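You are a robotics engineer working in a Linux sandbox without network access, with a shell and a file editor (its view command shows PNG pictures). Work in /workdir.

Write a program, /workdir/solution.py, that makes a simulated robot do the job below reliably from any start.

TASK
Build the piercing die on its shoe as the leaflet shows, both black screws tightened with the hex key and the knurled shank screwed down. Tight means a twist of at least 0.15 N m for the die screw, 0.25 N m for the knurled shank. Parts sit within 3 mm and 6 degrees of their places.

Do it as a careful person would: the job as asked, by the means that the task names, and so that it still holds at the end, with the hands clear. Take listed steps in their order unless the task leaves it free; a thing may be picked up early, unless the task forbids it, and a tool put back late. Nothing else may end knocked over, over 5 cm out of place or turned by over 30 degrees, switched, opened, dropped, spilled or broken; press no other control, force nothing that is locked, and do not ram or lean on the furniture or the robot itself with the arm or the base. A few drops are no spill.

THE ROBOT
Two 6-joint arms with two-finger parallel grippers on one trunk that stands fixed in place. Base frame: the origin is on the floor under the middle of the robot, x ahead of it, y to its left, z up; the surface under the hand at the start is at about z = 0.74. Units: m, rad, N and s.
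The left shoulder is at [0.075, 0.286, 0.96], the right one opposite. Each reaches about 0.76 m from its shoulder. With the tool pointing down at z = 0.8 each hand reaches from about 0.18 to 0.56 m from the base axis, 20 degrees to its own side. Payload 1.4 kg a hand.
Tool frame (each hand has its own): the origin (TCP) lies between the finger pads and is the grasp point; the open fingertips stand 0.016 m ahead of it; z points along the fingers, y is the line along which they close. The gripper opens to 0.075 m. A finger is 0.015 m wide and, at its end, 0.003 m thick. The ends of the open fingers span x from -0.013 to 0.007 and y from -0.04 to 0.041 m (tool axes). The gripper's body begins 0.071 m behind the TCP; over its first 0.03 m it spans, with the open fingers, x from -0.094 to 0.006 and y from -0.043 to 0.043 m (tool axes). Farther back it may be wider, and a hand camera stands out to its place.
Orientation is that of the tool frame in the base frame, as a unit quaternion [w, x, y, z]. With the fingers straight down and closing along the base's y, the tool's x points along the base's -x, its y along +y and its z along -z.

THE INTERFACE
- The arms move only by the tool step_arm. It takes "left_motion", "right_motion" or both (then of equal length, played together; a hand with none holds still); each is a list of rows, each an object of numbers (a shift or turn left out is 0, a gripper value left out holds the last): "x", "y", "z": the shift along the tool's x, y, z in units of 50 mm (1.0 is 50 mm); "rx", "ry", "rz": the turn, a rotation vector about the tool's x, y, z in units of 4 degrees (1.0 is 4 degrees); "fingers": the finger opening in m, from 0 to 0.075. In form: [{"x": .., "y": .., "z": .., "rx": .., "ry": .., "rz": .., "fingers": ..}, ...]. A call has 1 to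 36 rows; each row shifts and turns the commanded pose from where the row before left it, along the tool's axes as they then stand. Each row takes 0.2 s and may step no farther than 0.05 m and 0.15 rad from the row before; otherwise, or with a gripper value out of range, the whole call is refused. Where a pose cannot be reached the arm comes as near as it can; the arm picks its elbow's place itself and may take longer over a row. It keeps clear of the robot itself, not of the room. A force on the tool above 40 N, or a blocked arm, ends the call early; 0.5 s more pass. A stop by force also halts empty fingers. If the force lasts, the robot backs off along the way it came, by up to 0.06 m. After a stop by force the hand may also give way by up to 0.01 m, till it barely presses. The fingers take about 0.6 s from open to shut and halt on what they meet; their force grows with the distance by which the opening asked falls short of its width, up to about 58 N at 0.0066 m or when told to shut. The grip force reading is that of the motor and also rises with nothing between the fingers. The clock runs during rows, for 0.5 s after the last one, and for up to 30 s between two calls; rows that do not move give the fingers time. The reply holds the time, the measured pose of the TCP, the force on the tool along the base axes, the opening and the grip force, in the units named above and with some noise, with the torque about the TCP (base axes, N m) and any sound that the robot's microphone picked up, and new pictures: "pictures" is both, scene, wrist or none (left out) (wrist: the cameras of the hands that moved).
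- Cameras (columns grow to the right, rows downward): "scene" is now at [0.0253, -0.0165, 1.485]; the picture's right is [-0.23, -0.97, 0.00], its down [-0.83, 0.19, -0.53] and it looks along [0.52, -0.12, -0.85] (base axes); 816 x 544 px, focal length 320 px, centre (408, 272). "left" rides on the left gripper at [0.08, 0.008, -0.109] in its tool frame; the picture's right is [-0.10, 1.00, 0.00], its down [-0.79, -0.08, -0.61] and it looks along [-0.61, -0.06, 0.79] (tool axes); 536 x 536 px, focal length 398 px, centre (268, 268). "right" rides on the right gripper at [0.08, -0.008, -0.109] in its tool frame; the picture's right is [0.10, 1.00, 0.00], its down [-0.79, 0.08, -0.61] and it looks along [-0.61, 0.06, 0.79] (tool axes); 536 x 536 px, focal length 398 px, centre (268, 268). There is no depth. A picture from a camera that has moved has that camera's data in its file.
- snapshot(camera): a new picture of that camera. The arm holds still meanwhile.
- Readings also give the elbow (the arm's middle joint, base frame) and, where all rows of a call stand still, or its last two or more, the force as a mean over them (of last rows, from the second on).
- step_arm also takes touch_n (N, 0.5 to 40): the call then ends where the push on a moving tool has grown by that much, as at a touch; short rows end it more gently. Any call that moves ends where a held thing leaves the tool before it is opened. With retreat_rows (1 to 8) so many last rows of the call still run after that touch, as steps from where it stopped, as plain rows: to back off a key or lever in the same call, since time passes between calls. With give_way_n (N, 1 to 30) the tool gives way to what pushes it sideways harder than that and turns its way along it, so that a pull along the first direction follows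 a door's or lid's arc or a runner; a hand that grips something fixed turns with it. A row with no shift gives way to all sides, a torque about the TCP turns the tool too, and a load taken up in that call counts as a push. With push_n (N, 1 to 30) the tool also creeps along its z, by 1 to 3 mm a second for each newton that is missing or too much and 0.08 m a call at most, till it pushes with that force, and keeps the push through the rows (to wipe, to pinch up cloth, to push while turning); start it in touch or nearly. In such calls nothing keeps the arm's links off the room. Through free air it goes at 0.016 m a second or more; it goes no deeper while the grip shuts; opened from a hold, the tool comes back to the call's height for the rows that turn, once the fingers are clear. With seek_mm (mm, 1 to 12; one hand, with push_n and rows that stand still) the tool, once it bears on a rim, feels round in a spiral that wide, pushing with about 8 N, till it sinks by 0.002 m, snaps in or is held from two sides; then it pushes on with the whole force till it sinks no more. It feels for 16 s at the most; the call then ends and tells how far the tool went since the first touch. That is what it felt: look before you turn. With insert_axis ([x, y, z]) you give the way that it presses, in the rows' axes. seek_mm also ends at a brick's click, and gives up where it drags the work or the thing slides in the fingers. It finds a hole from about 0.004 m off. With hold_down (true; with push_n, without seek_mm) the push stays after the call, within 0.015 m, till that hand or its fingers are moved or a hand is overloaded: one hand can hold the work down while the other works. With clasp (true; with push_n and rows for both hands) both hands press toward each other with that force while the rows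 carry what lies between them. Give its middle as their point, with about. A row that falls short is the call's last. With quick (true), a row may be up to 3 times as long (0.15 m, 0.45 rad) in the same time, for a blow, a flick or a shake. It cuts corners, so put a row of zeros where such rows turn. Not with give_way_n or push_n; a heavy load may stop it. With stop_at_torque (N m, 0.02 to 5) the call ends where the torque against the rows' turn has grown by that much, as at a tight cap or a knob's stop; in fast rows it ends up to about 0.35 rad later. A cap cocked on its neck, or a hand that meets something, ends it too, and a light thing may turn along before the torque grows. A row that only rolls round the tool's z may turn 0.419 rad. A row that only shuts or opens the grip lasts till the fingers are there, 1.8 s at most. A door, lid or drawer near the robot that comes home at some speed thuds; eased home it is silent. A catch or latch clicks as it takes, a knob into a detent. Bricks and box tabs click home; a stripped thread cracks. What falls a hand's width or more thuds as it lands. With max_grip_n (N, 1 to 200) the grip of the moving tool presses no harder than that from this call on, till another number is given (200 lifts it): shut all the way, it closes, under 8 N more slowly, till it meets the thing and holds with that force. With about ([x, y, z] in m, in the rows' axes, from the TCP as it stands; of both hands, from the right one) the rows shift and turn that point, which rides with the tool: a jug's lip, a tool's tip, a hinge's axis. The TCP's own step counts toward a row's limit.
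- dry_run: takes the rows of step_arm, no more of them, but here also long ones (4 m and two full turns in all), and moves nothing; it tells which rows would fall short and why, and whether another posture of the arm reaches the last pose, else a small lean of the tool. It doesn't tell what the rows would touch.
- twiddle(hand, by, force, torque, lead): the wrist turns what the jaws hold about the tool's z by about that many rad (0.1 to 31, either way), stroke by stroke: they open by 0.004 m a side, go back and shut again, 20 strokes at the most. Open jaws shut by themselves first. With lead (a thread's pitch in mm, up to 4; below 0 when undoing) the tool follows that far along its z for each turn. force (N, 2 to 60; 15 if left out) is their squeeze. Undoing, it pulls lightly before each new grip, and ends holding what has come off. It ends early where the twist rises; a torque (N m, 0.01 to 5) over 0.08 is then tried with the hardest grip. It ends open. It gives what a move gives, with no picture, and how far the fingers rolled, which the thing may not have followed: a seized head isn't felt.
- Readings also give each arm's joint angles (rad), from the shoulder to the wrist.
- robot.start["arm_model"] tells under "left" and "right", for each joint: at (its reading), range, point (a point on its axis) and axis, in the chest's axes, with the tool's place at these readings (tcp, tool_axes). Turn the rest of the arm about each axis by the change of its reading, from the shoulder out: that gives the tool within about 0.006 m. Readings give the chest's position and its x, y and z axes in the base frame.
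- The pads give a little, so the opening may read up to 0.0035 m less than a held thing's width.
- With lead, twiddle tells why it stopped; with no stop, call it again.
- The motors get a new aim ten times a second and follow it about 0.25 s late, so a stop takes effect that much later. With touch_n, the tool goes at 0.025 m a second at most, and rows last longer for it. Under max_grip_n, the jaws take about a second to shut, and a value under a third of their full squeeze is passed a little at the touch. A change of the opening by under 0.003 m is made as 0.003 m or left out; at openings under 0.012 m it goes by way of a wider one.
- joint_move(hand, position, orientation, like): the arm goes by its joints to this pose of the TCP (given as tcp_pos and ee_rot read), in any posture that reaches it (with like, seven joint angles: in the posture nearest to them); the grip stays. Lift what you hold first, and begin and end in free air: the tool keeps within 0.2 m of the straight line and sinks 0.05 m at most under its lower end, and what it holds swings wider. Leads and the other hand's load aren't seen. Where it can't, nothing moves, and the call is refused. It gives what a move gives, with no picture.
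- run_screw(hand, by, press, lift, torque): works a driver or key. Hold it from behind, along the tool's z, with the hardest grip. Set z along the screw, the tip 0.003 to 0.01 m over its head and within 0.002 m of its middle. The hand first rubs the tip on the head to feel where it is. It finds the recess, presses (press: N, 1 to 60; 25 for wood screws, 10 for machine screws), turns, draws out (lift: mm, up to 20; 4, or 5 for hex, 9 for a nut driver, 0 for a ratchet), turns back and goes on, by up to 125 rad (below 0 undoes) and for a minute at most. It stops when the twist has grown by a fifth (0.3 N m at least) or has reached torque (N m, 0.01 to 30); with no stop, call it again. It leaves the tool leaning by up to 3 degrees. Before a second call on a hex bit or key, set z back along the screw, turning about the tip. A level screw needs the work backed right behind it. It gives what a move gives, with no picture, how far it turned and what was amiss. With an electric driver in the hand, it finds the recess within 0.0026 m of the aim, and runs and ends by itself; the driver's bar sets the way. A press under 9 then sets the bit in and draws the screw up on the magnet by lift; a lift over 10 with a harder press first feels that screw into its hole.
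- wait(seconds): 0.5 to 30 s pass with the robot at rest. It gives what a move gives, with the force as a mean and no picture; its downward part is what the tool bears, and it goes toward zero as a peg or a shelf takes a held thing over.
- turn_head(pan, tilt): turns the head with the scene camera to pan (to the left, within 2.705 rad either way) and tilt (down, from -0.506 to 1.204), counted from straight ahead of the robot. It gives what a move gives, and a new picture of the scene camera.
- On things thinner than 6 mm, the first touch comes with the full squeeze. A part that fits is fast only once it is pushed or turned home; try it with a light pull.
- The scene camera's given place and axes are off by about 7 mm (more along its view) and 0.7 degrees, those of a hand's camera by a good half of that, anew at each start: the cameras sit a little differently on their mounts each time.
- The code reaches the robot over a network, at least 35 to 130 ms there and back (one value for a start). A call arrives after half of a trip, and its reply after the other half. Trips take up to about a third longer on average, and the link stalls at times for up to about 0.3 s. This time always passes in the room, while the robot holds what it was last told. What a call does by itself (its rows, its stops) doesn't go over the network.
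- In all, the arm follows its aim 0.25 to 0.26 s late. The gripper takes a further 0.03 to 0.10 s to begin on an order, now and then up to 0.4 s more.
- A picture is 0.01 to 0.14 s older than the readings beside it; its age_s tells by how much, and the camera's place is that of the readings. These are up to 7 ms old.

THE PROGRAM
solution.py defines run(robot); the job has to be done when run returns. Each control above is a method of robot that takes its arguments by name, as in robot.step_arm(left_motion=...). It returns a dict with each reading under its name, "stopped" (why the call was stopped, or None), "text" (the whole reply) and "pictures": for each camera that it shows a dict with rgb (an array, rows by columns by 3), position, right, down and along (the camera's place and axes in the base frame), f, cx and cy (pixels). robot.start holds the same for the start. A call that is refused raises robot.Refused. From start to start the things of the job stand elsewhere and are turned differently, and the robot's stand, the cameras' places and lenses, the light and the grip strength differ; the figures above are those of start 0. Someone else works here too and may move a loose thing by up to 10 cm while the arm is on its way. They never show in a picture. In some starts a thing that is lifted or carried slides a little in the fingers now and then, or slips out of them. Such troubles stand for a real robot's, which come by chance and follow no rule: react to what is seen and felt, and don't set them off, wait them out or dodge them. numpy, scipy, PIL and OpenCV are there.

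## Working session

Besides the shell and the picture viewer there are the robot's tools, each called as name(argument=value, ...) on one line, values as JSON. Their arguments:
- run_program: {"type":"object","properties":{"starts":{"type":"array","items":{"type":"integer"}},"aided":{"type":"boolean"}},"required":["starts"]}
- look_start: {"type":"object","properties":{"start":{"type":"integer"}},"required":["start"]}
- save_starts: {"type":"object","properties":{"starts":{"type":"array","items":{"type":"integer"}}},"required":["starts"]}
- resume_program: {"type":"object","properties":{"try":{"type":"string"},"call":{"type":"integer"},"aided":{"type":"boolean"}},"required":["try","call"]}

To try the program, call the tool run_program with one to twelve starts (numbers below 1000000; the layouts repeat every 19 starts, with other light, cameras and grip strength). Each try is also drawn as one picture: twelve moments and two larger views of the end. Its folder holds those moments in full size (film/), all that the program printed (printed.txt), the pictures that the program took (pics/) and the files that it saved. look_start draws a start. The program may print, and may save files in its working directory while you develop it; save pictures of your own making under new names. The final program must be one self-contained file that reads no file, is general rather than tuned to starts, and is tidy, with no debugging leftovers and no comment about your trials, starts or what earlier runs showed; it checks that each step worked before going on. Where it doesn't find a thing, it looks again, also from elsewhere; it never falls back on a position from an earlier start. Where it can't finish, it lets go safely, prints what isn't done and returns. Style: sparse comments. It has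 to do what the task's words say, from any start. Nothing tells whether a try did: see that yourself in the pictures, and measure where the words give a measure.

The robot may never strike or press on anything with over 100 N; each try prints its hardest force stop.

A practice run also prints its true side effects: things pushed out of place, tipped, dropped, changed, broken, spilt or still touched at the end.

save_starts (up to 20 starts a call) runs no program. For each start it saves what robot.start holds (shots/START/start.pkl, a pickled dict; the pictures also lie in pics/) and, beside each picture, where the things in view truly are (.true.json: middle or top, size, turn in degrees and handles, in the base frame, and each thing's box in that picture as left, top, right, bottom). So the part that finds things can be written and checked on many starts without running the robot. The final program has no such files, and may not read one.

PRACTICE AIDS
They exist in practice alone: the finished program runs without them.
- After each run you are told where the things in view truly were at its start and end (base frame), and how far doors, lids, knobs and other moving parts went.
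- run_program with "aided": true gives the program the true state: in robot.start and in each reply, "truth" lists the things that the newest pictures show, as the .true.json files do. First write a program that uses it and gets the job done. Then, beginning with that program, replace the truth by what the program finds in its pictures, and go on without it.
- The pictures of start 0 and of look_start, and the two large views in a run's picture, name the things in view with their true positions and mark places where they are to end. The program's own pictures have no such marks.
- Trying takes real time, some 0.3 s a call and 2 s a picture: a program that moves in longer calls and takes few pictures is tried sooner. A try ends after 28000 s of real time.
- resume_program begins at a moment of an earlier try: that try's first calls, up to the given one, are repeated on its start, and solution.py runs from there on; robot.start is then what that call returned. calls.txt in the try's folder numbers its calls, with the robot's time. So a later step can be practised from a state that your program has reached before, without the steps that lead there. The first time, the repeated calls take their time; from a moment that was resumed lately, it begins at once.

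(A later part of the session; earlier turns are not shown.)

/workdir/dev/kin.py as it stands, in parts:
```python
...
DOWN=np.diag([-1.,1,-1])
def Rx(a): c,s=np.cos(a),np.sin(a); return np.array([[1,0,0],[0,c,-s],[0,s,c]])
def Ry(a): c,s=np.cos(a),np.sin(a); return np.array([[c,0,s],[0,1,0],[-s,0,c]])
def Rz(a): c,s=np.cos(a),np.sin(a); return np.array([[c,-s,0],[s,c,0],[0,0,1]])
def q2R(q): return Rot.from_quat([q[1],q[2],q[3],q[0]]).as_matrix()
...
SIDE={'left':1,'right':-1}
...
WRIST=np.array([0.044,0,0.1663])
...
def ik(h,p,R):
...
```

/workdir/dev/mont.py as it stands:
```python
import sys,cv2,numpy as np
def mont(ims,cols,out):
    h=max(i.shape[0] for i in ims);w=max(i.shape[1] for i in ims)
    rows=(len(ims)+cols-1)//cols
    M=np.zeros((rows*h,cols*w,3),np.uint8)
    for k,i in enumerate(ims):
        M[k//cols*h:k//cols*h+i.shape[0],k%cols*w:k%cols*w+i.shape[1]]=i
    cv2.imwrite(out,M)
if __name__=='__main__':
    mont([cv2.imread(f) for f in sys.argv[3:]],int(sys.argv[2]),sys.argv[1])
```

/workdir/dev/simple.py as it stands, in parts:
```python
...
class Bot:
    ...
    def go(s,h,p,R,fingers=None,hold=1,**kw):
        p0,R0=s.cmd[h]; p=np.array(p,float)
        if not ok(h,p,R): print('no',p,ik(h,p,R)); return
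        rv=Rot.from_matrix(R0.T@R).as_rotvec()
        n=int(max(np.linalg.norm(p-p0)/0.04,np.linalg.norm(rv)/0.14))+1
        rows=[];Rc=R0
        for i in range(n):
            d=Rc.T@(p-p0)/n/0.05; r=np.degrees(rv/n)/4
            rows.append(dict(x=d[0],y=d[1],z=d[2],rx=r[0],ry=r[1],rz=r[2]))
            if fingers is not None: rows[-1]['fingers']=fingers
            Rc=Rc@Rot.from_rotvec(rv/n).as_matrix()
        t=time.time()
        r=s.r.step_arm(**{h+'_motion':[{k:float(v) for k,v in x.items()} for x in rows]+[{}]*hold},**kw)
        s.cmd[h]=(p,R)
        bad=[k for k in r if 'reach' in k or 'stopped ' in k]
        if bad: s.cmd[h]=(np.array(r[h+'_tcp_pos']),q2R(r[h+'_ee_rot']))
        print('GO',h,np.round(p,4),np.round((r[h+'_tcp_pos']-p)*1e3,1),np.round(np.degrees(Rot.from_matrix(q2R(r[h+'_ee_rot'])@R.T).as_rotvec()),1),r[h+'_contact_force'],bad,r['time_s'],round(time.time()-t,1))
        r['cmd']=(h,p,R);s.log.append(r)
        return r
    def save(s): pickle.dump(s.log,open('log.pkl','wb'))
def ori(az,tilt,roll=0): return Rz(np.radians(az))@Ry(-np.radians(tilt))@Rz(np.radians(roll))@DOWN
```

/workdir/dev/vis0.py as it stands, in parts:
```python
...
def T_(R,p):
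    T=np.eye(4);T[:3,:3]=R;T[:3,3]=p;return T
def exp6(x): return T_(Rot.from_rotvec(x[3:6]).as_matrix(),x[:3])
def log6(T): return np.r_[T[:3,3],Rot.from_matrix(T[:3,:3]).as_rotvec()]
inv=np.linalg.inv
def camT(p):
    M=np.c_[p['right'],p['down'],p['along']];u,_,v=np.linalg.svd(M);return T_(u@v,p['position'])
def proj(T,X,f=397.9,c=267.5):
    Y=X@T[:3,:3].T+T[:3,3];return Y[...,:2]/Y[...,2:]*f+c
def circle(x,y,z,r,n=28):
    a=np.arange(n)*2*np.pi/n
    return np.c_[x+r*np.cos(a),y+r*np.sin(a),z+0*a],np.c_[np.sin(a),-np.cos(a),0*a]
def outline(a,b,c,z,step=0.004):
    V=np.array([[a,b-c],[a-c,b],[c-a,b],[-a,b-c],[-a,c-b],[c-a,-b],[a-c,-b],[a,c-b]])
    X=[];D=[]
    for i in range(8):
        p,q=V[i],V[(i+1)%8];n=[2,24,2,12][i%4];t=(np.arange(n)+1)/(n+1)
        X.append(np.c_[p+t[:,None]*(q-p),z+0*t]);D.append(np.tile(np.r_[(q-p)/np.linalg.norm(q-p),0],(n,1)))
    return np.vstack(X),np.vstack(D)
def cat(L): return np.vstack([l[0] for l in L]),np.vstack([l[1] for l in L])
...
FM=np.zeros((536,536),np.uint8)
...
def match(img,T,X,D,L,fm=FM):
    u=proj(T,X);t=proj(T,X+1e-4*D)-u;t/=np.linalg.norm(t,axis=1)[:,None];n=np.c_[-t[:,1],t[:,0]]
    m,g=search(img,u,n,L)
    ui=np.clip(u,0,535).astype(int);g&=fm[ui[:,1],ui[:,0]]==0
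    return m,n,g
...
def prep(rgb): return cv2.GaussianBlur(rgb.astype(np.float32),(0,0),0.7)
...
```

```bash
cd /workdir; cat > dev/g5.py <<'E'
from vis0 import *
import pickle,sys
SH=cat([outline(.09,.05,.006,0),circle(.058,0,0,.009),circle(-.058,0,0,.009),circle(-.023,.018,0,.0059),circle(.023,-.018,0,.0059),circle(.023,.018,0,.00485),circle(-.023,-.018,0,.00485)])
RK=cat([outline(.1,.0825,.004,0)]+[circle(x/1e3,y/1e3,0,r/1e3,16) for x,y,r in[(-75,55,8.4),(-25,55,8.4),(25,55,5.4),(75,55,5.4),(-75,0,5.4),(-25,0,5.4),(25,0,4),(75,0,4),(-50,-55,4.4)]])
W={'S':T_(Rz(np.pi/2),[.457,-.105,.77]),'K':T_(Rz(np.pi/2),[.438,.145,.765])}
def ffit(img,T,X,D,Ls,fm):
    for L in Ls:
        m,n,g=match(img,T,X,D,L,fm);Xg=X[g];m=m[g];n=n[g]
        if g.sum()<30: return T,9,0,None
        for k in range(3):
            u=proj(T,Xg);r=((u-m)*n).sum(1)
            J=np.array([((proj(T@exp6(e*1e-5),Xg)-u)*n).sum(1)/1e-5 for e in np.eye(6)]).T
            w=1/(1+(r/(L/5))**2);w[np.flatnonzero(g)>=80]*=(0.3 if L<=2 else 1)
            H=J.T@(J*w[:,None])+np.diag([1e4]*3+[3e3]*3)*(L/5)**2
            T=T@exp6(-np.linalg.solve(H,J.T@(w*r)))
    return T,np.median(abs(r)),(abs(r)<.7).mean(),H
out={}
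for s in (1,20,39,58):
    L=pickle.load(open(f'runs/006_start{s}/log.pkl','rb'));o=[]
    for r in L:
        if not r['pictures']: continue
        h=r['cmd'][0];p=r['pictures'][h];X,D=SH if r['tgt']=='S' else RK
        fm=cv2.dilate(FM if h=='right' else FM[:,::-1].copy(),np.ones((15,15)))
        im=prep(p['rgb']);T0=inv(camT(p))@W[r['tgt']]
        G=np.sqrt((cv2.Sobel(im,-1,1,0)**2+cv2.Sobel(im,-1,0,1)**2).sum(2));G=cv2.GaussianBlur(np.minimum(G,120),(0,0),2)*(1-fm)
        C=[]
        for a in (-3,0,3):
            T1=T0@exp6(np.r_[0,0,0,0,0,np.radians(a)]);u=proj(T1,X)
            d=np.mgrid[-50:51:2,-50:51:2].reshape(2,-1).T
            U=(u[None]+d[:,None]).astype(np.float32);sc=cv2.remap(G,U[...,0],U[...,1],cv2.INTER_NEAREST).mean(1)
            k=d[sc.argmax()];T1[:2,3]+=k*T1[2,3]/398
            C.append(ffit(im,T1,X,D,(10,8,5,3,2,2),fm))
        T,e,g,H=max(C,key=lambda c:c[2])
        o.append(dict(h=h,tgt=r['tgt'],T=T,e=e,g=g,H=H,cam=camT(p),tool=T_(q2R(r[h+'_ee_rot']),r[h+'_tcp_pos']),q=np.delete(r[h+'_joint angles'],2),cmd=r['cmd'],F=r[h+'_contact_force'],M=r[h+'_ft_torque']))
    print(s,' '.join(f"{x['g']:.2f}" for x in o));out[s]=o
pickle.dump(out,open('dev/cal.pkl','wb'))
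E
python3 dev/g5.py
cat > dev/g6.py <<'E'
from vis0 import *
import pickle
out=pickle.load(open('dev/cal.pkl','rb'))
W={'S':T_(Rz(np.pi/2),[.457,-.105,.77]),'K':T_(Rz(np.pi/2),[.438,.145,.765])}
for s in (1,20):
  for x in out[s]:
    if x['g']<.75: continue
    cam=W[x['tgt']]@inv(x['T']);tool=cam@inv(inv(x['tool'])@x['cam'])
    print(s,x['h'],x['tgt'],np.round((tool[:3,3]-x['tool'][:3,3])*1e3,1),np.round(np.degrees(Rot.from_matrix(tool[:3,:3]@x['tool'][:3,:3].T).as_rotvec()),2),np.round(x['q'],2))
E
python3 dev/g6.py | head -75
```

```text
1 0.92 0.93 0.91 0.64 0.68 0.98 0.68 0.68 0.71 0.90 0.95 0.63 0.68 0.80 0.75 0.79 0.77 0.74 0.91 0.52 0.50 0.58 0.87 0.92 0.90 0.90 0.56 0.55 0.84 0.51 0.48 0.56 0.50 0.50 0.49 0.54 0.67 0.59 0.63 0.69 0.70 0.79 0.68 0.68 0.62 0.71 0.62 0.66 0.69 0.63 0.57 0.61 0.58 0.61 0.96 0.98 0.96 0.93 0.96 0.88 0.52 0.71 0.75 0.94 0.73 0.96 0.74 0.97 0.97 0.96 0.95 0.95
20 0.90 0.96 0.89 0.62 0.67 0.99 0.65 0.70 0.75 0.92 0.95 0.64 0.64 0.76 0.76 0.75 0.76 0.77 0.58 0.57 0.51 0.58 0.83 0.89 0.53 0.87 0.56 0.53 0.83 0.54 0.61 0.54 0.70 0.57 0.55 0.55 0.44 0.41 0.37 0.36 0.37 0.48 0.35 0.37 0.34 0.34 0.41 0.34 0.40 0.33 0.34 0.34 0.33 0.37 0.93 0.95 0.96 0.82 0.76 0.75 0.84 0.96 0.96 0.77 0.81 0.94 0.41 0.93 0.92 0.95 0.92 0.92
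39 0.71 0.89 0.83 0.45 0.57 0.89 0.42 0.58 0.67 0.88 0.94 0.45 0.69 0.68 0.70 0.64 0.71 0.70 0.59 0.63 0.47 0.56 0.53 0.80 0.67 0.77 0.51 0.54 0.76 0.52 0.62 0.58 0.52 0.67 0.66 0.66 0.65 0.59 0.59 0.65 0.61 0.73 0.60 0.69 0.58 0.65 0.61 0.62 0.67 0.56 0.57 0.54 0.60 0.58 0.98 0.98 0.97 0.93 0.93 0.84 0.53 0.72 0.77 0.93 0.68 0.96 0.77 0.98 0.98 0.98 0.98 0.97
58 0.88 0.87 0.80 0.61 0.65 0.93 0.67 0.67 0.71 0.86 0.95 0.65 0.68 0.71 0.69 0.72 0.69 0.70 0.92 0.45 0.53 0.59 0.86 0.94 0.57 0.66 0.56 0.52 0.87 0.52 0.70 0.59 0.53 0.56 0.60 0.55 0.62 0.55 0.65 0.73 0.70 0.75 0.65 0.72 0.60 0.72 0.61 0.62 0.65 0.61 0.56 0.58 0.60 0.60 0.98 0.98 0.97 0.48 0.66 0.86 0.89 0.95 0.98 0.44 0.95 0.95 0.94 0.60 0.98 0.67 0.94 0.46
1 right S [ 1.2 11.1  2.7] [ 0.02  2.47 -0.2 ] [ 0.07  0.4   1.7   0.9   1.01 -1.42]
1 right S [ 2.   5.7 -0.1] [-0.87  2.18 -0.29] [ 0.45  0.7   1.19  1.2   1.48 -0.97]
1 right S [ 2.1  5.6 -1.8] [-0.76  2.28 -0.2 ] [ 0.42  0.5   1.55  0.9   1.44 -0.78]
1 right S [1.6 6.9 0.2] [-1.21  1.88 -0.32] [ 0.46  0.68  1.06  1.37  1.54 -0.83]
1 right S [ 1.5  4.4 -0.3] [-0.92  1.72 -0.43] [ 0.44  0.68  1.23  1.16  1.47 -0.8 ]
1 right S [ 0.7  7.1 -1.9] [-0.85  3.02 -0.15] [ 0.41  0.56  1.46  1.02  1.4  -1.43]
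1 right S [ 4.1  1.5 -1.8] [-0.74  2.26 -0.22] [0.44 0.56 1.37 1.06 1.55 0.06]
1 right S [ 4.6 -0.1 -1.5] [-0.63  2.26 -0.41] [0.43 0.57 1.37 1.06 1.54 0.05]
1 right S [ 4.5 -0.1 -1.7] [-0.66  2.3  -0.4 ] [0.43 0.57 1.36 1.07 1.54 0.05]
1 right K [  8.8 -31.9  -8.3] [-2.27  2.25 -0.02] [0.85 0.74 1.18 0.8  1.55 0.31]
1 right K [  9.7 -32.9  -9.7] [-2.51  1.83  0.02] [0.99 0.51 1.52 0.63 1.78 0.42]
1 right K [ 10.4 -33.6  -8.6] [-2.42  2.1  -0.26] [0.86 0.6  1.43 0.62 1.58 0.43]
1 right K [ 10.8 -31.8  -8. ] [-2.13  2.21 -0.26] [ 0.92  0.65  1.28  0.78  1.66 -0.1 ]
1 right K [ 11.2 -34.6  -8.9] [-2.55  1.95 -0.29] [0.96 0.68 1.24 0.8  1.76 0.59]
1 right K [ 10.8 -34.4  -9.2] [-2.57  1.73 -0.18] [1.01 0.7  1.18 0.87 1.85 0.63]
1 left S [-2.1 21.2  7.1] [1.44 2.44 2.97] [ 0.58  1.06  0.6   1.32  1.1  -1.25]
1 left K [ -4.5 -17.5   7.9] [0.14 0.14 3.19] [ 0.58  0.73  1.25  1.26  1.76 -1.2 ]
1 left K [ -4.6 -14.8   7. ] [0.3  0.8  3.35] [ 0.44  0.56  1.31  1.28  1.6  -1.5 ]
1 left K [ -7.2 -22.    8.1] [0.35 1.35 3.07] [ 0.39  0.56  1.32  1.25  1.57 -0.62]
1 left K [ -9.6 -20.4   6.6] [-0.47  2.16  2.93] [ 0.19  0.19  1.94  0.74  1.3  -0.61]
1 left K [ -3.5 -15.3   6.9] [0.05 1.56 3.1 ] [ 0.09  0.66  1.29  1.31  1.13 -1.74]
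1 left K [-10.7 -24.    3.1] [-0.77  1.53  2.41] [ 0.44 -0.03  2.23  0.48  1.65 -0.07]
1 left K [-10.3 -19.6   3.6] [-1.18  2.25  2.54] [ 0.11 -0.1   2.26  0.55  1.24 -1.02]
1 left K [ -3.9 -18.8   7.6] [0.22 0.54 3.48] [ 0.61  0.8   1.08  1.39  1.82 -0.74]
1 left K [ -6.2 -18.4   7.6] [0.18 0.95 3.23] [ 0.42  0.6   1.3   1.25  1.58 -1.08]
1 left K [ -6.1 -17.3   8. ] [0.16 0.95 3.25] [ 0.42  0.58  1.32  1.24  1.58 -1.09]
1 left K [ -5.5 -17.2   7.7] [0.29 1.21 3.32] [ 0.42  0.58  1.31  1.25  1.58 -1.09]
1 left K [ -5.8 -16.8   7.8] [0.26 1.08 3.41] [ 0.42  0.58  1.31  1.25  1.58 -1.09]
1 left K [ -5.5 -17.4   7.4] [0.32 1.08 3.38] [ 0.42  0.59  1.31  1.24  1.58 -1.09]
20 right S [-0.5  5.3  5. ] [ 0.11  2.5  -0.46] [ 0.07  0.4   1.7   0.9   1.   -1.42]
20 right S [0.4 1.6 4. ] [-0.8   2.05 -0.6 ] [ 0.45  0.71  1.18  1.21  1.48 -0.98]
20 right S [-1.1  1.3  2.9] [-0.98  1.96 -0.45] [ 0.41  0.51  1.54  0.91  1.43 -0.78]
20 right S [-1.4  3.   4.7] [-1.03  1.39 -0.64] [ 0.46  0.69  1.05  1.38  1.54 -0.83]
20 right S [-0.2  1.6  4.5] [-1.    1.97 -0.57] [ 0.44  0.68  1.23  1.16  1.48 -0.79]
20 right S [0.4 2.2 2.4] [-0.78  2.8  -0.44] [ 0.41  0.56  1.47  1.01  1.4  -1.43]
20 right S [0.4 0.4 3.5] [-0.84  2.22 -0.57] [0.43 0.57 1.36 1.06 1.55 0.06]
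20 right S [ 0.6 -0.4  3. ] [-0.95  2.29 -0.74] [0.43 0.58 1.36 1.06 1.55 0.06]
20 right S [ 0.8 -0.5  3. ] [-0.77  2.16 -0.66] [0.43 0.57 1.36 1.06 1.54 0.05]
20 right S [ 0.5 -0.2  3. ] [-0.82  2.18 -0.68] [0.43 0.57 1.36 1.07 1.54 0.05]
20 right S [ 0.4 -0.6  2.5] [-0.74  2.19 -0.6 ] [0.43 0.57 1.37 1.05 1.54 0.05]
20 right K [  4.6 -34.6  -6.8] [-2.51  1.67 -0.31] [0.99 0.51 1.52 0.62 1.79 0.43]
20 right K [  5.7 -35.3  -4.7] [-2.41  1.93 -0.63] [0.86 0.6  1.43 0.62 1.58 0.43]
20 right K [  5.9 -36.1  -6. ] [-2.64  1.81 -0.68] [0.96 0.69 1.23 0.8  1.76 0.59]
20 right K [  5.5 -35.2  -5.8] [-2.57  1.52 -0.54] [1.01 0.7  1.19 0.86 1.85 0.64]
20 left K [  1.2 -21.8   0.4] [-0.07  0.58  3.36] [ 0.59  0.73  1.24  1.26  1.76 -1.19]
20 left K [  1.1 -21.5   0.4] [0.03 1.31 3.38] [ 0.44  0.56  1.32  1.27  1.6  -1.49]
20 left K [  1.5 -21.7   1.8] [-0.24  1.55  3.14] [ 0.39  0.56  1.32  1.25  1.57 -0.62]
20 left K [  0.  -20.2   1.6] [-1.15  2.16  2.88] [ 0.19  0.2   1.93  0.74  1.31 -0.6 ]
20 left K [  1.8 -23.9   3. ] [-0.23  2.07  2.84] [ 0.09  0.66  1.3   1.3   1.13 -1.73]
20 left K [ -1.4 -20.2  -0.2] [-1.37  1.39  2.31] [ 0.44 -0.03  2.24  0.48  1.65 -0.06]
20 left K [  0.4 -19.    0.6] [ 0.01 -0.31  3.13] [0.72 0.58 1.34 1.32 2.01 1.95]
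20 left K [  0.6 -19.9   2.9] [0.17 0.98 3.46] [0.31 0.59 1.21 1.36 1.52 1.41]
20 left K [  0.9 -21.    4.3] [0.42 1.09 3.4 ] [0.04 0.83 1.15 1.37 1.2  1.31]
20 left K [ -0.3 -22.8   0.6] [-1.73  2.4   2.31] [ 0.11 -0.1   2.27  0.55  1.24 -1.02]
20 left K [ -1.6 -18.5   1. ] [-0.54  0.49  3.1 ] [0.52 0.3  1.7  0.98 1.78 1.16]
20 left K [  4.1 -19.4   1.2] [-0.51  0.57  3.71] [ 0.61  0.8   1.08  1.39  1.82 -0.74]
20 left K [  1.  -22.5   1.1] [-0.15  1.26  3.26] [ 0.42  0.6   1.3   1.25  1.58 -1.08]
20 left K [  1.5 -21.5   1.2] [-0.16  1.27  3.3 ] [ 0.42  0.6   1.3   1.25  1.58 -1.09]
20 left K [  1.2 -21.3   0.7] [-0.14  1.42  3.36] [ 0.42  0.61  1.29  1.26  1.58 -1.08]
20 left K [  1.3 -22.7   1.2] [-0.01  1.46  3.23] [ 0.42  0.6   1.29  1.26  1.58 -1.08]
20 left K [  1.2 -22.4   0.5] [-0.13  1.35  3.27] [ 0.42  0.6   1.3   1.25  1.58 -1.08]
```

```bash
cd /workdir; sed -i "s/\[.438,.145,.765\]/[.438,.17,.765]/" dev/g5.py; python3 dev/g5.py >/dev/null; cat > dev/g6.py <<'E'
from vis0 import *
import pickle,sys
out=pickle.load(open('dev/cal.pkl','rb'))
def chain(h,q,E=None):
    s=SIDE[h];E=np.zeros((7,6)) if E is None else E
    T=T_(np.eye(3),[.06,.3*s,.96]);F=[]
    for i,(R,t) in enumerate([(Rz(-s*q[0]),[.02,0,0]),(Ry(q[1]),[0,0,.264]),(Ry(q[2]-np.pi/2),[.245,0,.06]),(Ry(q[3]-np.pi/2),[0,0,-.074]),(Rx(s*(q[4]-np.pi/2)),[0,0,0]),(Rz(s*q[5])@DOWN,WRIST)]):
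        T=T@exp6(E[i])@T_(R,[0,0,0]);F.append(T);T=T@T_(np.eye(3),t)
    return T,F
def lev(h,q):
    T,F=chain(h,q);c=T[:3,3]-T[:3,:3]@[.044,0,.12]
    ax=[F[0][:3,2],F[1][:3,1],F[2][:3,1],F[3][:3,1],F[4][:3,0],F[5][:3,2]]
    ms=[(1,1.0,(F[1][:3,3]+F[2][:3,3])/2),(2,0.8,(F[2][:3,3]+F[3][:3,3])/2),(3,.4,F[4][:3,3]),(5,.9,c)]
    return np.array([sum(np.cross(p-F[i][:3,3],[0,0,-9.8*m])@ax[i] for j,m,p in ms if j>=i) for i in range(6)])
AX=[5,4,4,4,3,5]
def model(x,o,mode):
    q=o['qi'];E=np.zeros((7,6))
    for i in range(6): E[i,AX[i]]=x[i]
    if 'sag' in mode:
        for i in range(1,5): E[i,AX[i]]+=x[11+i]*o['tau'][i]
    if 'bl' in mode:
        for i in range(6): E[i,AX[i]]+=x[16+i]*o['dq'][i]
    if 'base' in mode:
        E[0,:5]+=x[22:27]
    if 'gain' in mode:
        for i in range(6): E[i,AX[i]]+=x[27+i]*(q[i]-[.4,.5,1.4,1,1.57,0][i])
    return chain(o['h'],q,E)[0]@o['mount']@exp6(x[6:12])
N=33
for mode in sys.argv[1:]:
  print('==',mode)
  for s in out:
    O=[o for o in out[s] if o['e']<.45 and o['g']>.5]
    for o in O:
        o['qi']=ik(o['h'],o['tool'][:3,3],o['tool'][:3,:3]);o['tau']=lev(o['h'],o['qi']);o['mount']=inv(o['tool'])@o['cam']
        o['dq']=np.tanh((ik(*o['cmd'])-o['qi'])/0.002)*np.array([-SIDE[o['h']],1,1,1,SIDE[o['h']],SIDE[o['h']]])
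    def res(x):
        W={'S':T_(Rz(np.pi/2+x[-1]),[x[-4],x[-3],x[-2]]),'K':T_(Rz(np.pi/2),[.438,.17,x[-5]])}
        return np.array([log6(inv(W[o['tgt']])@model(x[:N] if o['h']=='left' else x[N:2*N],o,mode)@o['T']) for o in O])*[1e3,1e3,1e3,57.3,57.3,57.3]
    f=lambda x:np.r_[(res(x)*[1,1,1,3,3,5]).ravel(),x[:2*N]/0.05]
    r=least_squares(f,np.r_[np.zeros(2*N),.765,.457,-.105,.77,0],loss='soft_l1',f_scale=1,max_nfev=12)
    x=r.x;print(s,len(O),'rms',np.round(1.48*np.median(abs(res(x)),0),2),'fix',x[-5:])
    for k in (0,N):
        y=x[k:k+N];print('  off',np.round(np.degrees(y[:6]),2),'cam',np.round(y[6:9]*1e3,1),np.round(np.degrees(y[9:12]),2),*(['sag',np.round(np.degrees(y[12:16]),2)] if 'sag' in mode else []),*(['bl',np.round(np.degrees(y[16:22]),2)] if 'bl' in mode else []),*(['base',np.round(y[22:25]*1e3,1),np.round(np.degrees(y[25:27]),2)] if 'base' in mode else []),*(['gain',np.round(y[27:33],3)] if 'gain' in mode else []))
E
time python3 dev/g6.py none sag sag,bl
```

```text
== none
1 62 rms [1.02 1.22 1.77 0.25 0.38 0.18] fix [ 0.7605  0.4564 -0.1139  0.7611  0.0008]
  off [ 0.48  0.52  0.17  0.37 -0.27  1.37] cam [-6.3  1.9 -7.4] [ 0.25  0.8  -1.07]
  off [-0.88  1.07  0.47  0.73  0.17  0.3 ] cam [-5.3  3.4  6.5] [ 0.36  0.4  -0.01]
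20 52 rms [0.93 1.39 0.81 0.34 0.26 0.17] fix [ 0.7634  0.4534 -0.1144  0.7611 -0.    ]
  off [ 0.85  0.19  0.28  0.33 -0.55  1.15] cam [ 1.5  1.9 -0.8] [-0.14  0.51 -1.07]
  off [-0.91  0.65  0.71  0.85  0.09  0.16] cam [-3.1  3.8  1.2] [ 0.27  0.19 -0.03]
39 51 rms [0.63 0.68 0.78 0.23 0.14 0.13] fix [ 0.76    0.4565 -0.1138  0.7603  0.0018]
  off [ 0.66  0.91 -0.12  0.37 -0.47  1.72] cam [ 0.4 -1.1 -7.6] [ 0.04  0.86 -0.53]
  off [-1.22  2.22 -0.88  1.49  0.29  0.39] cam [-1.4  5.1 -3.2] [ 0.45  0.29 -0.41]
58 61 rms [0.81 1.27 1.03 0.31 0.24 0.15] fix [ 0.7661  0.4558 -0.1125  0.7665  0.0021]
  off [ 0.6   0.87 -1.21  1.5  -0.48  1.33] cam [-1.6  5.1 -0.6] [-0.    0.99 -1.06]
  off [-1.07  1.44 -0.97  2.45  0.15 -0.02] cam [-4.3  2.6  6.9] [ 0.2   0.63 -0.09]
== sag
1 62 rms [1.02 0.78 0.87 0.21 0.18 0.19] fix [ 0.756   0.4572 -0.1129  0.7563  0.002 ]
  off [ 0.71  0.65 -5.68  0.35 -0.45  1.17] cam [-7.1 -0.1 -4.9] [ 0.19  0.92 -0.97] sag [ 0.02  1.33 -0.01  0.45]
  off [-0.97  1.82 -0.61  2.05  0.31  0.33] cam [-4.3 -4.2 11.3] [-0.11  0.32 -0.2 ] sag [-0.   -0.22  1.68  1.49]
20 52 rms [1.35 0.95 0.96 0.56 0.3  0.26] fix [ 0.7622  0.4562 -0.1127  0.7614  0.0004]
  off [ 0.43  0.01  0.03  0.07 -0.14  0.38] cam [ 2.1  1.4 -0.3] [-0.09  0.18 -0.35] sag [ 0.01  0.14  0.02 -0.01]
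  off [-0.54  0.03  0.04  0.19 -0.08 -0.02] cam [-3.6  6.  -2. ] [ 0.11 -0.03  0.04] sag [ 0.12  0.22  0.07 -0.01]
39 51 rms [1.95 1.26 2.83 1.02 0.74 0.39] fix [ 0.7616  0.4572 -0.1089  0.7657 -0.    ]
  off [ 0.25 -0.01  0.04  0.08  0.05  0.12] cam [ 3.4 -1.6 -5.6] [ 0.06  0.13 -0.09] sag [-0.03  0.19  0.02  0.  ]
  off [-0.27  0.01  0.04  0.11 -0.12 -0.04] cam [-4.4  3.3 -3.1] [ 0.07 -0.09  0.02] sag [0.1  0.22 0.05 0.  ]
58 61 rms [1.44 1.45 1.21 0.79 0.43 0.48] fix [ 0.7627  0.4558 -0.111   0.7644 -0.0003]
  off [ 0.34 -0.    0.02  0.07 -0.05  0.27] cam [ 1.2  4.8 -0.6] [-0.07  0.16 -0.23] sag [ 0.03  0.12  0.05 -0.  ]
  off [-0.4   0.03  0.05  0.13 -0.11 -0.1 ] cam [-4.2  6.4  1.8] [ 0.05 -0.07  0.11] sag [ 0.18  0.23  0.05 -0.01]
== sag,bl
1 62 rms [0.8  0.72 0.86 0.22 0.17 0.2 ] fix [ 0.7548  0.4569 -0.1136  0.7563  0.0023]
  off [ 0.6   0.5  -0.47 -0.05 -0.37  1.22] cam [-6.6 -0.1 -5.1] [ 0.2   0.83 -0.84] sag [0.03 0.19 0.79 0.09] bl [-0.08 -0.06 -0.02  0.01 -0.05  0.02]
  off [-1.01  0.66 -0.17  1.04  0.32  0.38] cam [-4.5 -1.2  9.3] [ 0.2   0.36 -0.17] sag [ 0.1  -0.03  0.84 -0.14] bl [-0.08 -0.12  0.    0.02  0.01 -0.03]
20 52 rms [1.85 1.18 1.68 0.85 0.49 0.23] fix [ 0.7631  0.4566 -0.1099  0.764   0.0008]
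  off [ 0.2   0.    0.03  0.06 -0.02  0.13] cam [ 2.   1.3 -1. ] [-0.04  0.08 -0.12] sag [ 0.    0.14  0.   -0.  ] bl [-0.02 -0.01 -0.02 -0.01 -0.01  0.02]
  off [-0.32  0.01  0.05  0.14 -0.09 -0.09] cam [-4.2  5.6 -1.9] [ 0.04 -0.13  0.05] sag [ 0.08  0.25  0.06 -0.01] bl [-0.01 -0.07  0.02  0.01 -0.01 -0.03]
39 51 rms [2.4  1.21 3.62 1.19 0.82 0.36] fix [ 0.7617  0.4573 -0.1087  0.7659  0.    ]
  off [ 0.23 -0.01  0.04  0.08  0.04  0.12] cam [ 3.  -1.4 -5.4] [ 0.05  0.12 -0.09] sag [-0.03  0.19  0.02  0.  ] bl [ 0.13  0.01 -0.03  0.03 -0.   -0.01]
  off [-0.26  0.01  0.04  0.11 -0.12 -0.04] cam [-4.3  3.2 -3. ] [ 0.06 -0.09  0.02] sag [ 0.09  0.22  0.05 -0.  ] bl [-0.05 -0.07  0.03  0.02  0.01 -0.01]
58 61 rms [1.56 1.45 1.08 0.85 0.43 0.5 ] fix [ 0.7627  0.4561 -0.1109  0.7647 -0.0002]
  off [ 0.33  0.    0.02  0.07 -0.05  0.26] cam [ 1.2  4.8 -0.6] [-0.06  0.15 -0.22] sag [ 0.03  0.13  0.04 -0.  ] bl [ 0.06 -0.05  0.01  0.02  0.08  0.  ]
  off [-0.39  0.03  0.05  0.13 -0.1  -0.09] cam [-4.3  6.2  1.7] [ 0.05 -0.07  0.1 ] sag [ 0.18  0.23  0.04 -0.01] bl [ 0.07 -0.06  0.04  0.02  0.    0.  ]
real	1m10.529s
user	1m18.851s
sys	0m0.058s
```

```bash
cd /workdir; python3 - <<'E'
s=open('dev/g6.py').read()
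s=s.replace("""    r=least_squares(f,np.r_[np.zeros(2*N),.765,.457,-.105,.77,0],loss='soft_l1',f_scale=1,max_nfev=12)
    x=r.x;""","""    x=np.r_[np.zeros(2*N),.76,.457,-.113,.76,0]
    act=list(range(12))+(list(range(12,16)) if 'sag' in mode else [])+(list(range(16,22)) if 'bl' in mode else [])+(list(range(22,27)) if 'base' in mode else [])+(list(range(27,33)) if 'gain' in mode else [])
    act=act+[a+N for a in act]+list(range(2*N,2*N+5))
    for it in range(6):
        r=f(x)
        if it<2: J=np.array([(f(x+1e-6*np.eye(len(x))[a])-r)/1e-6 for a in act]).T
        w=np.ones(len(r))
        if it: w[:6*len(O)]=np.repeat(1/(1+(r[:6*len(O)].reshape(-1,6)**2).mean(1)),6)
        x[act]-=np.linalg.solve(J.T@(J*w[:,None]),J.T@(w*r))
    if mode==sys.argv[-1] and s==1:
        for o,e in zip(O,res(x)): print(o['h'],o['tgt'],round(o['g'],2),np.round(e,2),np.round(o['qi'],1))
    """).replace("e']<.45 and o['g']>.5","e']<.5 and o['g']>.5").replace("for s in out:","for s in (1,39):")
open('dev/g6.py','w').write(s)
E
time python3 dev/g6.py sag sag,bl sag,base sag,gain sag,base,gain
```

```text
== sag
1 70 rms [0.97 0.79 1.04 0.24 0.18 0.18] fix [ 0.7558  0.4577 -0.1128  0.7566  0.0025]
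  off [ 0.68  0.87 -4.77  0.3  -0.41  1.17] cam [-7.3 -0.2 -5. ] [ 0.16  0.94 -0.94] sag [-0.    1.12  0.02  0.58]
  off [-1.03  2.19 -3.19  1.92  0.37  0.34] cam [-4.3 -3.1 10.6] [-0.1   0.34 -0.26] sag [-0.04  0.41  1.11  1.53]
39 58 rms [0.64 0.51 0.65 0.18 0.15 0.12] fix [ 0.7554  0.4578 -0.113   0.7559  0.0021]
  off [ 0.77  0.77 -4.86  0.11 -0.51  1.33] cam [-0.3 -3.1 -4.1] [ 0.05  1.03 -0.73] sag [ 0.    1.19 -0.03  0.42]
  off [-1.19  2.4  -2.43  1.63  0.27  0.25] cam [-1.6 -0.4  1.6] [ 0.26  0.35 -0.5 ] sag [-0.03  0.24  1.32  1.24]
== sag,bl
1 70 rms [0.82 0.77 0.87 0.22 0.17 0.16] fix [ 0.7559  0.4576 -0.1131  0.7568  0.0021]
  off [ 0.69  0.87 -4.58  0.28 -0.44  1.17] cam [-7.3  0.1 -5.1] [ 0.17  0.95 -0.91] sag [-0.    1.08  0.03  0.51] bl [-0.08 -0.04 -0.03 -0.02 -0.04 -0.01]
  off [-1.    1.94 -2.67  1.92  0.32  0.37] cam [-4.3 -3.2 10.6] [-0.07  0.32 -0.18] sag [-0.02  0.3   1.11  1.42] bl [-0.09 -0.11 -0.01  0.02  0.01 -0.02]
39 58 rms [0.7  0.36 0.49 0.18 0.17 0.11] fix [ 0.7563  0.4578 -0.1129  0.7569  0.0023]
  off [ 0.81  0.6  -4.86  0.34 -0.5   1.35] cam [-0.3 -3.2 -4.1] [ 0.05  1.04 -0.7 ] sag [ 0.02  1.14 -0.01  0.51] bl [-0.08 -0.08 -0.09 -0.08  0.02 -0.09]
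  off [-1.15  2.12 -2.1   1.64  0.27  0.24] cam [-1.8  0.1  1.2] [ 0.28  0.36 -0.49] sag [0.   0.17 1.29 1.03] bl [-0.11 -0.08 -0.02  0.01  0.   -0.03]
== sag,base
1 70 rms [0.97 0.88 0.58 0.15 0.16 0.16] fix [ 0.7658  0.4592 -0.11    0.7674 -0.0001]
  off [ 0.7   0.52  0.63  1.29 -0.92  1.18] cam [-6.8  2.2 -8.3] [ 0.07  0.86 -1.05] sag [ 0.03 -0.15  0.71  1.08] base [ 3.7 -0.5 -1.6] [ 0.15 -1.18]
  off [ 0.08 -0.17  1.02  2.01  0.84 -0.33] cam [-2.1 -0.7  7.3] [-0.04 -0.19  0.12] sag [ 0.05 -0.06  0.54  1.63] base [13.7 -1.4  1.6] [-0.25 -0.76]
39 58 rms [0.81 0.61 0.41 0.15 0.11 0.11] fix [ 0.7638  0.4586 -0.1111  0.7649 -0.0005]
  off [ 0.65  1.05 -0.49  0.71 -0.99  1.48] cam [ 0.1 -1.6 -6.1] [-0.02  0.96 -0.79] sag [-0.    0.16  0.5   1.24] base [2.7 0.8 1. ] [ 0.16 -1.11]
  off [-0.47  0.21  0.9   2.1   0.73 -0.05] cam [-0.   1.5 -1. ] [ 0.3  -0.07 -0.08] sag [ 0.01 -0.18  0.86  0.93] base [10.1 -0.2 -1. ] [-0.52 -0.39]
== sag,gain
1 70 rms [0.95 0.86 0.99 0.24 0.19 0.17] fix [ 0.7559  0.4574 -0.1124  0.7566  0.0034]
  off [ 0.7  -0.01 -4.18  0.09 -0.4   1.2 ] cam [-7.3 -0.  -5.1] [ 0.15  0.94 -0.92] sag [ 0.11  1.    0.76 -0.22] gain [-0.001 -0.005  0.006  0.013 -0.005  0.   ]
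  off [-0.91  1.92 -2.78  1.93  0.35  0.31] cam [-4.4 -3.2 10.4] [-0.14  0.36 -0.25] sag [-0.    0.3   1.19 -0.03] gain [-0.005 -0.005 -0.     0.     0.014  0.001]
39 58 rms [0.69 0.51 0.62 0.19 0.15 0.13] fix [ 0.7561  0.4577 -0.1124  0.7565  0.0034]
  off [ 0.78 -0.6  -3.99  0.1  -0.51  1.34] cam [-0.4 -3.1 -4.2] [ 0.04  1.04 -0.72] sag [0.18 0.96 0.61 0.14] gain [-0.    -0.012  0.005  0.01  -0.002  0.   ]
  off [-1.05  0.71 -0.75  1.36  0.25  0.31] cam [-1.6  0.5  0.5] [ 0.25  0.31 -0.43] sag [ 0.2  -0.13  1.87  0.13] gain [-0.005 -0.02   0.003  0.008  0.009  0.   ]
== sag,base,gain
right S 0.92 [ 0.02 -0.65 -1.42  0.06 -0.02 -0.09] [ 0.1  0.4  1.7  0.9  1.  -1.4]
right S 0.93 [-0.73 -0.03 -1.46  0.1  -0.02 -0.15] [ 0.5  0.7  1.2  1.2  1.5 -1. ]
right S 0.91 [-0.91 -0.67  0.04  0.11 -0.   -0.13] [ 0.4  0.5  1.5  0.9  1.4 -0.8]
right S 0.64 [0.3  0.42 0.33 0.03 0.23 0.05] [0.6 0.1 2.2 0.4 1.8 0.7]
right S 0.68 [-0.93 -0.28  0.02  0.02  0.05 -0.15] [0.6 0.3 1.6 1.1 1.8 1. ]
right S 0.98 [-0.84 -0.47 -1.69  0.34 -0.42 -0.14] [ 0.5  0.7  1.1  1.4  1.5 -0.8]
right S 0.68 [ 0.42  0.17  0.46 -0.06  0.21  0.07] [0.6 0.2 1.8 0.8 1.7 0.2]
right S 0.68 [0.11 0.99 0.51 0.14 0.03 0.11] [0.7 0.6 1.2 1.3 1.9 1.1]
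right S 0.71 [ 1.08  0.28 -0.52 -0.09  0.05  0.1 ] [0.5 0.6 1.2 1.3 1.6 0.8]
right S 0.9 [ 0.31 -0.17 -1.1   0.58 -0.11  0.01] [ 0.4  0.7  1.2  1.2  1.5 -0.8]
right S 0.95 [-0.64 -0.79  0.05 -0.64 -0.1  -0.23] [ 0.4  0.6  1.5  1.   1.4 -1.4]
right S 0.63 [0.4  0.82 0.27 0.09 0.16 0.14] [ 0.6 -0.1  2.3  0.4  1.8  0.8]
right S 0.68 [-0.63 -0.19  0.52  0.17 -0.03 -0.26] [0.6 0.6 1.2 1.3 1.8 1.7]
right S 0.8 [-0.99 -0.3   0.3   0.05  0.05 -0.14] [0.4 0.6 1.4 1.1 1.6 0.1]
right S 0.75 [ 0.49 -0.04  0.84 -0.11  0.03  0.01] [0.4 0.6 1.4 1.1 1.5 0.1]
right S 0.79 [ 0.7   0.35 -0.04  0.07  0.15  0.05] [0.4 0.6 1.4 1.1 1.5 0. ]
right S 0.77 [0.75 0.11 0.22 0.02 0.12 0.04] [0.4 0.6 1.4 1.1 1.5 0. ]
right S 0.74 [ 0.72 -0.11  1.04 -0.1   0.03  0.03] [0.4 0.6 1.4 1.1 1.5 0. ]
right K 0.91 [-0.68 -1.11 -0.58 -0.18 -0.13 -0.14] [0.9 0.7 1.2 0.8 1.6 0.3]
right K 0.9 [-0.69 -1.09  0.33 -0.2  -0.05 -0.12] [ 0.8  0.6  1.4  0.7  1.4 -0.3]
right K 0.88 [ 0.66  0.19 -0.01  0.03  0.22  0.1 ] [ 0.6  0.9  0.8  1.1  1.2 -0.6]
right K 0.83 [-0.99 -0.96  0.2   0.04 -0.04 -0.13] [1.1 0.8 1.  1.  1.9 1.2]
right K 0.87 [-0.98 -1.46  0.45  0.01 -0.19 -0.06] [1.  0.5 1.5 0.6 1.8 0.4]
right K 0.92 [ 1.07  1.06 -0.75  0.   -0.27  0.18] [0.9 0.6 1.4 0.6 1.6 0.4]
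right K 0.91 [ 0.54  1.01 -0.93 -0.26  0.06  0.16] [ 0.9  0.6  1.3  0.8  1.7 -0.1]
right K 0.9 [ 0.44  0.59 -0.38 -0.05 -0.28  0.18] [1.  0.7 1.2 0.8 1.8 0.6]
right K 0.82 [-0.93 -0.75  0.05  0.03 -0.09 -0.11] [1.1 0.9 0.8 1.2 2.  1. ]
right K 0.63 [ 0.62  0.72  1.11  0.1  -0.16  0.09] [1.1 0.7 1.3 0.8 2.1 1.2]
right K 0.84 [-0.45 -0.38 -0.13  0.06 -0.24  0.05] [1.  0.7 1.2 0.9 1.9 0.6]
right K 0.89 [-0.2   0.22  0.24  0.16  0.11  0.05] [ 0.7  0.8  1.1  0.9  1.3 -0.7]
right K 0.95 [ 5.33 -4.26  4.92 -0.85 -0.43  0.02] [ 0.8  1.   0.5  1.4  1.4 -0.4]
right K 0.91 [-1.97  3.63 -2.85  0.04  0.36  0.28] [ 0.8  0.7  1.2  0.9  1.5 -0.6]
right K 0.91 [-0.72 -1.15  0.92 -0.16 -0.13 -0.11] [ 0.8  0.7  1.2  0.9  1.5 -0.6]
right K 0.89 [ 0.47  0.72 -0.59 -0.08  0.13  0.08] [ 0.8  0.7  1.2  0.9  1.5 -0.6]
right K 0.89 [ 0.26  0.56 -0.01 -0.12  0.07  0.06] [ 0.8  0.7  1.2  0.9  1.5 -0.6]
right K 0.93 [ 0.81  0.83  0.34 -0.12  0.06  0.14] [ 0.8  0.7  1.2  0.9  1.5 -0.6]
left S 0.67 [ 1.19 -1.13 -0.05  0.16  0.01  0.18] [0.8 0.9 0.8 1.1 1.7 0.6]
left S 0.59 [-0.17  0.28  0.68  0.06 -0.07  0.01] [ 0.7  0.5  1.7  0.4  1.3 -0.2]
left S 0.63 [ 0.95 -0.66 -0.29 -0.05 -0.08  0.05] [ 0.5  0.5  1.5  0.7  1.1 -1. ]
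left S 0.69 [ 0.14 -0.61 -1.02  0.05  0.15  0.18] [ 0.5  0.8  1.   1.1  1.1 -1.2]
left S 0.7 [ 0.31 -1.1   0.29 -0.04  0.2   0.23] [ 0.5  1.   0.8  1.2  1.1 -0.9]
left S 0.79 [-1.58  1.1   0.22 -0.19  0.21 -0.13] [ 0.6  1.1  0.6  1.3  1.1 -1.2]
left S 0.68 [ 1.11 -1.04  0.12 -0.04 -0.06  0.14] [ 0.6  0.4  1.6  0.7  1.2 -1. ]
left S 0.68 [-1.81  1.44 -1.24  0.13  0.2  -0.13] [ 0.6  0.8  1.   1.2  1.2 -1. ]
left S 0.62 [ 0.15  0.75  0.14  0.19 -0.2  -0.02] [ 0.6  0.3  1.8  0.5  1.3 -0.7]
left S 0.71 [-0.17 -0.54 -0.69  0.02  0.17  0.12] [ 0.6  0.7  1.3  0.8  1.2 -1.2]
left S 0.62 [ 0.12  0.5  -0.09  0.21 -0.28  0.2 ] [0.9 0.5 1.3 0.9 1.7 0.3]
left S 0.66 [ 0.25 -0.61 -0.43  0.18 -0.08  0.06] [ 0.8  0.6  1.4  0.7  1.5 -0.5]
left S 0.69 [-0.23  1.09  0.29  0.19 -0.25  0.02] [ 0.8  0.6  1.2  1.   1.6 -0.1]
left S 0.63 [-0.7   0.48  0.6   0.09 -0.07 -0.15] [ 0.6  0.5  1.6  0.6  1.3 -0.7]
left S 0.61 [-0.06 -0.23  0.53  0.05 -0.08 -0.1 ] [ 0.6  0.5  1.6  0.6  1.3 -0.7]
left S 0.61 [-1.03  0.69  0.45  0.09 -0.03 -0.18] [ 0.6  0.5  1.6  0.5  1.3 -0.7]
left K 0.96 [ 1.49 -0.03  0.21  0.27 -0.22  0.11] [ 0.6  0.7  1.2  1.3  1.8 -1.2]
left K 0.98 [-0.95 -0.02  0.74  0.15  0.11 -0.09] [ 0.4  0.6  1.3  1.3  1.6 -1.5]
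left K 0.97 [ 0.54 -0.78  0.31 -0.22  0.22  0.17] [ 0.4  0.6  1.3  1.2  1.6 -0.6]
left K 0.95 [-0.97 -0.48  0.07 -0.25  0.19 -0.08] [ 0.2  0.2  1.9  0.7  1.3 -0.6]
left K 0.96 [ 1.09  0.73  0.28  0.28  0.05 -0.05] [ 0.1  0.7  1.3  1.3  1.1 -1.7]
left K 0.88 [ 1.22 -0.2  -0.31  0.06 -0.06  0.17] [ 0.4 -0.   2.2  0.5  1.6 -0.1]
left K 0.9 [ 0.18  0.45 -1.12 -0.12 -0.08 -0.09] [0.7 0.6 1.3 1.3 2.  2. ]
left K 0.95 [-0.91  0.62 -0.53 -0.21  0.16 -0.1 ] [0.3 0.6 1.2 1.4 1.5 1.4]
left K 0.97 [ 0.41  0.34 -0.14  0.18  0.11 -0.04] [0.  0.8 1.2 1.4 1.2 1.3]
left K 0.93 [ 0.48  0.03 -0.7  -0.17 -0.02  0.06] [ 0.1 -0.1  2.3  0.6  1.2 -1. ]
left K 0.97 [-0.7  -0.61 -0.93 -0.16 -0.1  -0.08] [0.5 0.3 1.7 1.  1.8 1.2]
left K 0.96 [-0.43  0.87  0.33 -0.28 -0.15 -0.18] [ 0.6  0.8  1.1  1.4  1.8 -0.7]
left K 0.95 [ 0.22 -1.51 -0.36 -0.62 -0.06  0.04] [0.5 0.5 1.4 1.1 1.8 1.4]
left K 0.97 [ 1.01 -0.14  0.51  0.06 -0.02  0.03] [ 0.4  0.6  1.3  1.3  1.6 -1.1]
left K 0.97 [ 0.01  0.1  -0.06  0.1  -0.03 -0.  ] [ 0.4  0.6  1.3  1.2  1.6 -1.1]
left K 0.96 [-0.49 -0.1   0.47 -0.21  0.08 -0.05] [ 0.4  0.6  1.3  1.3  1.6 -1.1]
left K 0.96 [-0.87  0.09  0.32 -0.05  0.05 -0.15] [ 0.4  0.6  1.3  1.3  1.6 -1.1]
left K 0.95 [-0.4   0.27  0.69 -0.08  0.11 -0.12] [ 0.4  0.6  1.3  1.2  1.6 -1.1]
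1 70 rms [0.99 0.89 0.6  0.16 0.15 0.16] fix [ 0.7649  0.4592 -0.1095  0.7666  0.0006]
  off [ 0.65  0.89  1.02  0.69 -0.93  1.22] cam [-6.8  2.3 -8.4] [ 0.06  0.86 -1.05] sag [-0.   -0.14  1.17  0.32] base [ 3.9 -0.2 -0.4] [ 0.12 -1.24] gain [ 0.001  0.002  0.001  0.009 -0.007 -0.   ]
  off [ 0.13  0.18  0.62  2.16  0.84 -0.32] cam [-2.2 -0.6  7.1] [-0.07 -0.19  0.13] sag [0.01 0.01 0.23 0.51] base [13.8 -1.2  0.4] [-0.26 -0.76] gain [-0.002  0.    -0.004 -0.007  0.009 -0.   ]
39 58 rms [0.73 0.5  0.4  0.13 0.11 0.11] fix [ 0.7585  0.4588 -0.1118  0.7597  0.0003]
  off [ 0.56  0.34 -0.06  0.35 -0.97  1.53] cam [-0.2 -2.5 -5. ] [-0.02  1.02 -0.83] sag [0.13 0.06 1.09 0.55] base [ 2.5  1.6 -1.6] [ 0.08 -1.18] gain [-0.001 -0.007  0.009  0.015 -0.007  0.   ]
  off [-0.34  0.84  1.18  1.28  0.74 -0.06] cam [ 0.1 -0.2  0.7] [ 0.24 -0.1  -0.04] sag [ 0.05 -0.27  1.36  0.15] base [ 8.2 -2.7  1.6] [-0.51 -0.44] gain [-0.004 -0.007  0.004  0.009  0.01  -0.   ]
real	0m12.657s
user	0m15.130s
sys	0m0.086s
```

```bash
cd /workdir
sed -i "s/        print('GO'/        if bad: print('GO'/" dev/simple.py
cat > solution.py <<'E'
import sys; sys.path.insert(0,'/workdir/dev')
from simple import *
def run(robot):
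    b=Bot(robot)
    b.go('right',[0.38,-0.2,0.93],DOWN)
    b.go('left',[0.38,0.25,0.97],DOWN)
    for w in (0.075,0.05,0.025,0.0,0.075):
        b.go('right',[0.38,-0.2,0.93],DOWN,fingers=w,hold=5,pictures='wrist')
    b.go('left',[0.36,0.12,0.97],ori(-90,55))
    for R in (DOWN,ori(90,0),ori(45,0),ori(-70,0)):
        b.go('right',[0.36,-0.1,0.9],R)
        for p,t in(([0.36,0.1,0.99],65),([0.36,0.04,0.93],60)):
            b.go('left',p,ori(-90,t),pictures='both')
        b.go('left',[0.36,0.12,0.97],ori(-90,55))
    b.save()
E
```

```text
(no output)
```

run_program(starts=[58])

```text
start 58: the program ran to its end; ended at 43 s after 24 calls; force stops 0; side effects: none; picture: runs/007_start58/film.png
truly, at the start (base frame, m): guide pillar middle [0.493, 0.22, 0.801], turned -90.0 degrees; dowel pin middle [0.571, 0.05, 0.757], turned -74.0 degrees; die button middle [0.655, 0.178, 0.752], turned 39.0 degrees; die spring middle [0.592, -0.161, 0.765], turned 62.0 degrees; punch middle [0.355, -0.022, 0.764], turned 161.0 degrees; guide pillar middle [0.493, 0.17, 0.801], turned -90.0 degrees; dowel pin middle [0.605, 0.138, 0.757], turned 37.0 degrees; die button middle [0.375, 0.023, 0.752], turned -173.0 degrees; die spring middle [0.535, -0.287, 0.765], turned 70.0 degrees; guide bush middle [0.48, -0.377, 0.753], turned -77.0 degrees; punch middle [0.273, -0.118, 0.764], turned -120.0 degrees; die block middle [0.356, -0.33, 0.748], turned 153.0 degrees; punch plate middle [0.361, -0.175, 0.749], turned 80.0 degrees; die screw middle [0.599, -0.094, 0.745], turned 7.0 degrees; die screw middle [0.57, 0.098, 0.745], turned -115.0 degrees; knurled shank middle [0.651, 0.091, 0.759], turned 116.0 degrees
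truly, at the end (base frame, m): dowel pin middle [0.571, 0.05, 0.757], turned -74.0 degrees; die button middle [0.655, 0.178, 0.752], turned 39.0 degrees; die spring middle [0.592, -0.161, 0.765], turned 62.0 degrees; guide bush middle [0.35, -0.592, 0.753], turned 149.0 degrees; punch middle [0.355, -0.022, 0.764], turned 161.0 degrees; guide pillar middle [0.493, 0.17, 0.801], turned -90.0 degrees; dowel pin middle [0.605, 0.138, 0.757], turned 37.0 degrees; die button middle [0.375, 0.023, 0.752], turned -173.0 degrees; die spring middle [0.535, -0.287, 0.765], turned 70.0 degrees; guide bush middle [0.48, -0.377, 0.753], turned -77.0 degrees; punch middle [0.273, -0.118, 0.764], turned -120.0 degrees; die block middle [0.356, -0.33, 0.748], turned 153.0 degrees; punch plate middle [0.361, -0.175, 0.749], turned 80.0 degrees; die screw middle [0.599, -0.094, 0.745], turned 7.0 degrees; die screw middle [0.57, 0.098, 0.745], turned -115.0 degrees; knurled shank middle [0.651, 0.091, 0.759], turned 116.0 degrees
```

```bash
cd /workdir; python3 - <<'E'
import cv2,pickle,sys,glob
sys.path.insert(0,'dev')
from mont import mont
L=pickle.load(open('runs/007_start58/log.pkl','rb'))
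import numpy as np
g=lambda a:(255*(a/255.)**0.6).astype(np.uint8)[:,:,::-1]
R=[g(r['pictures']['right']['rgb']) for r in L if 'right' in r['pictures']][:4]
P=[g(r['pictures']['left']['rgb']) for r in L if 'left' in r['pictures']]
mont(R+P,4,'v/a.png')
E
```

```text
(no output)
```

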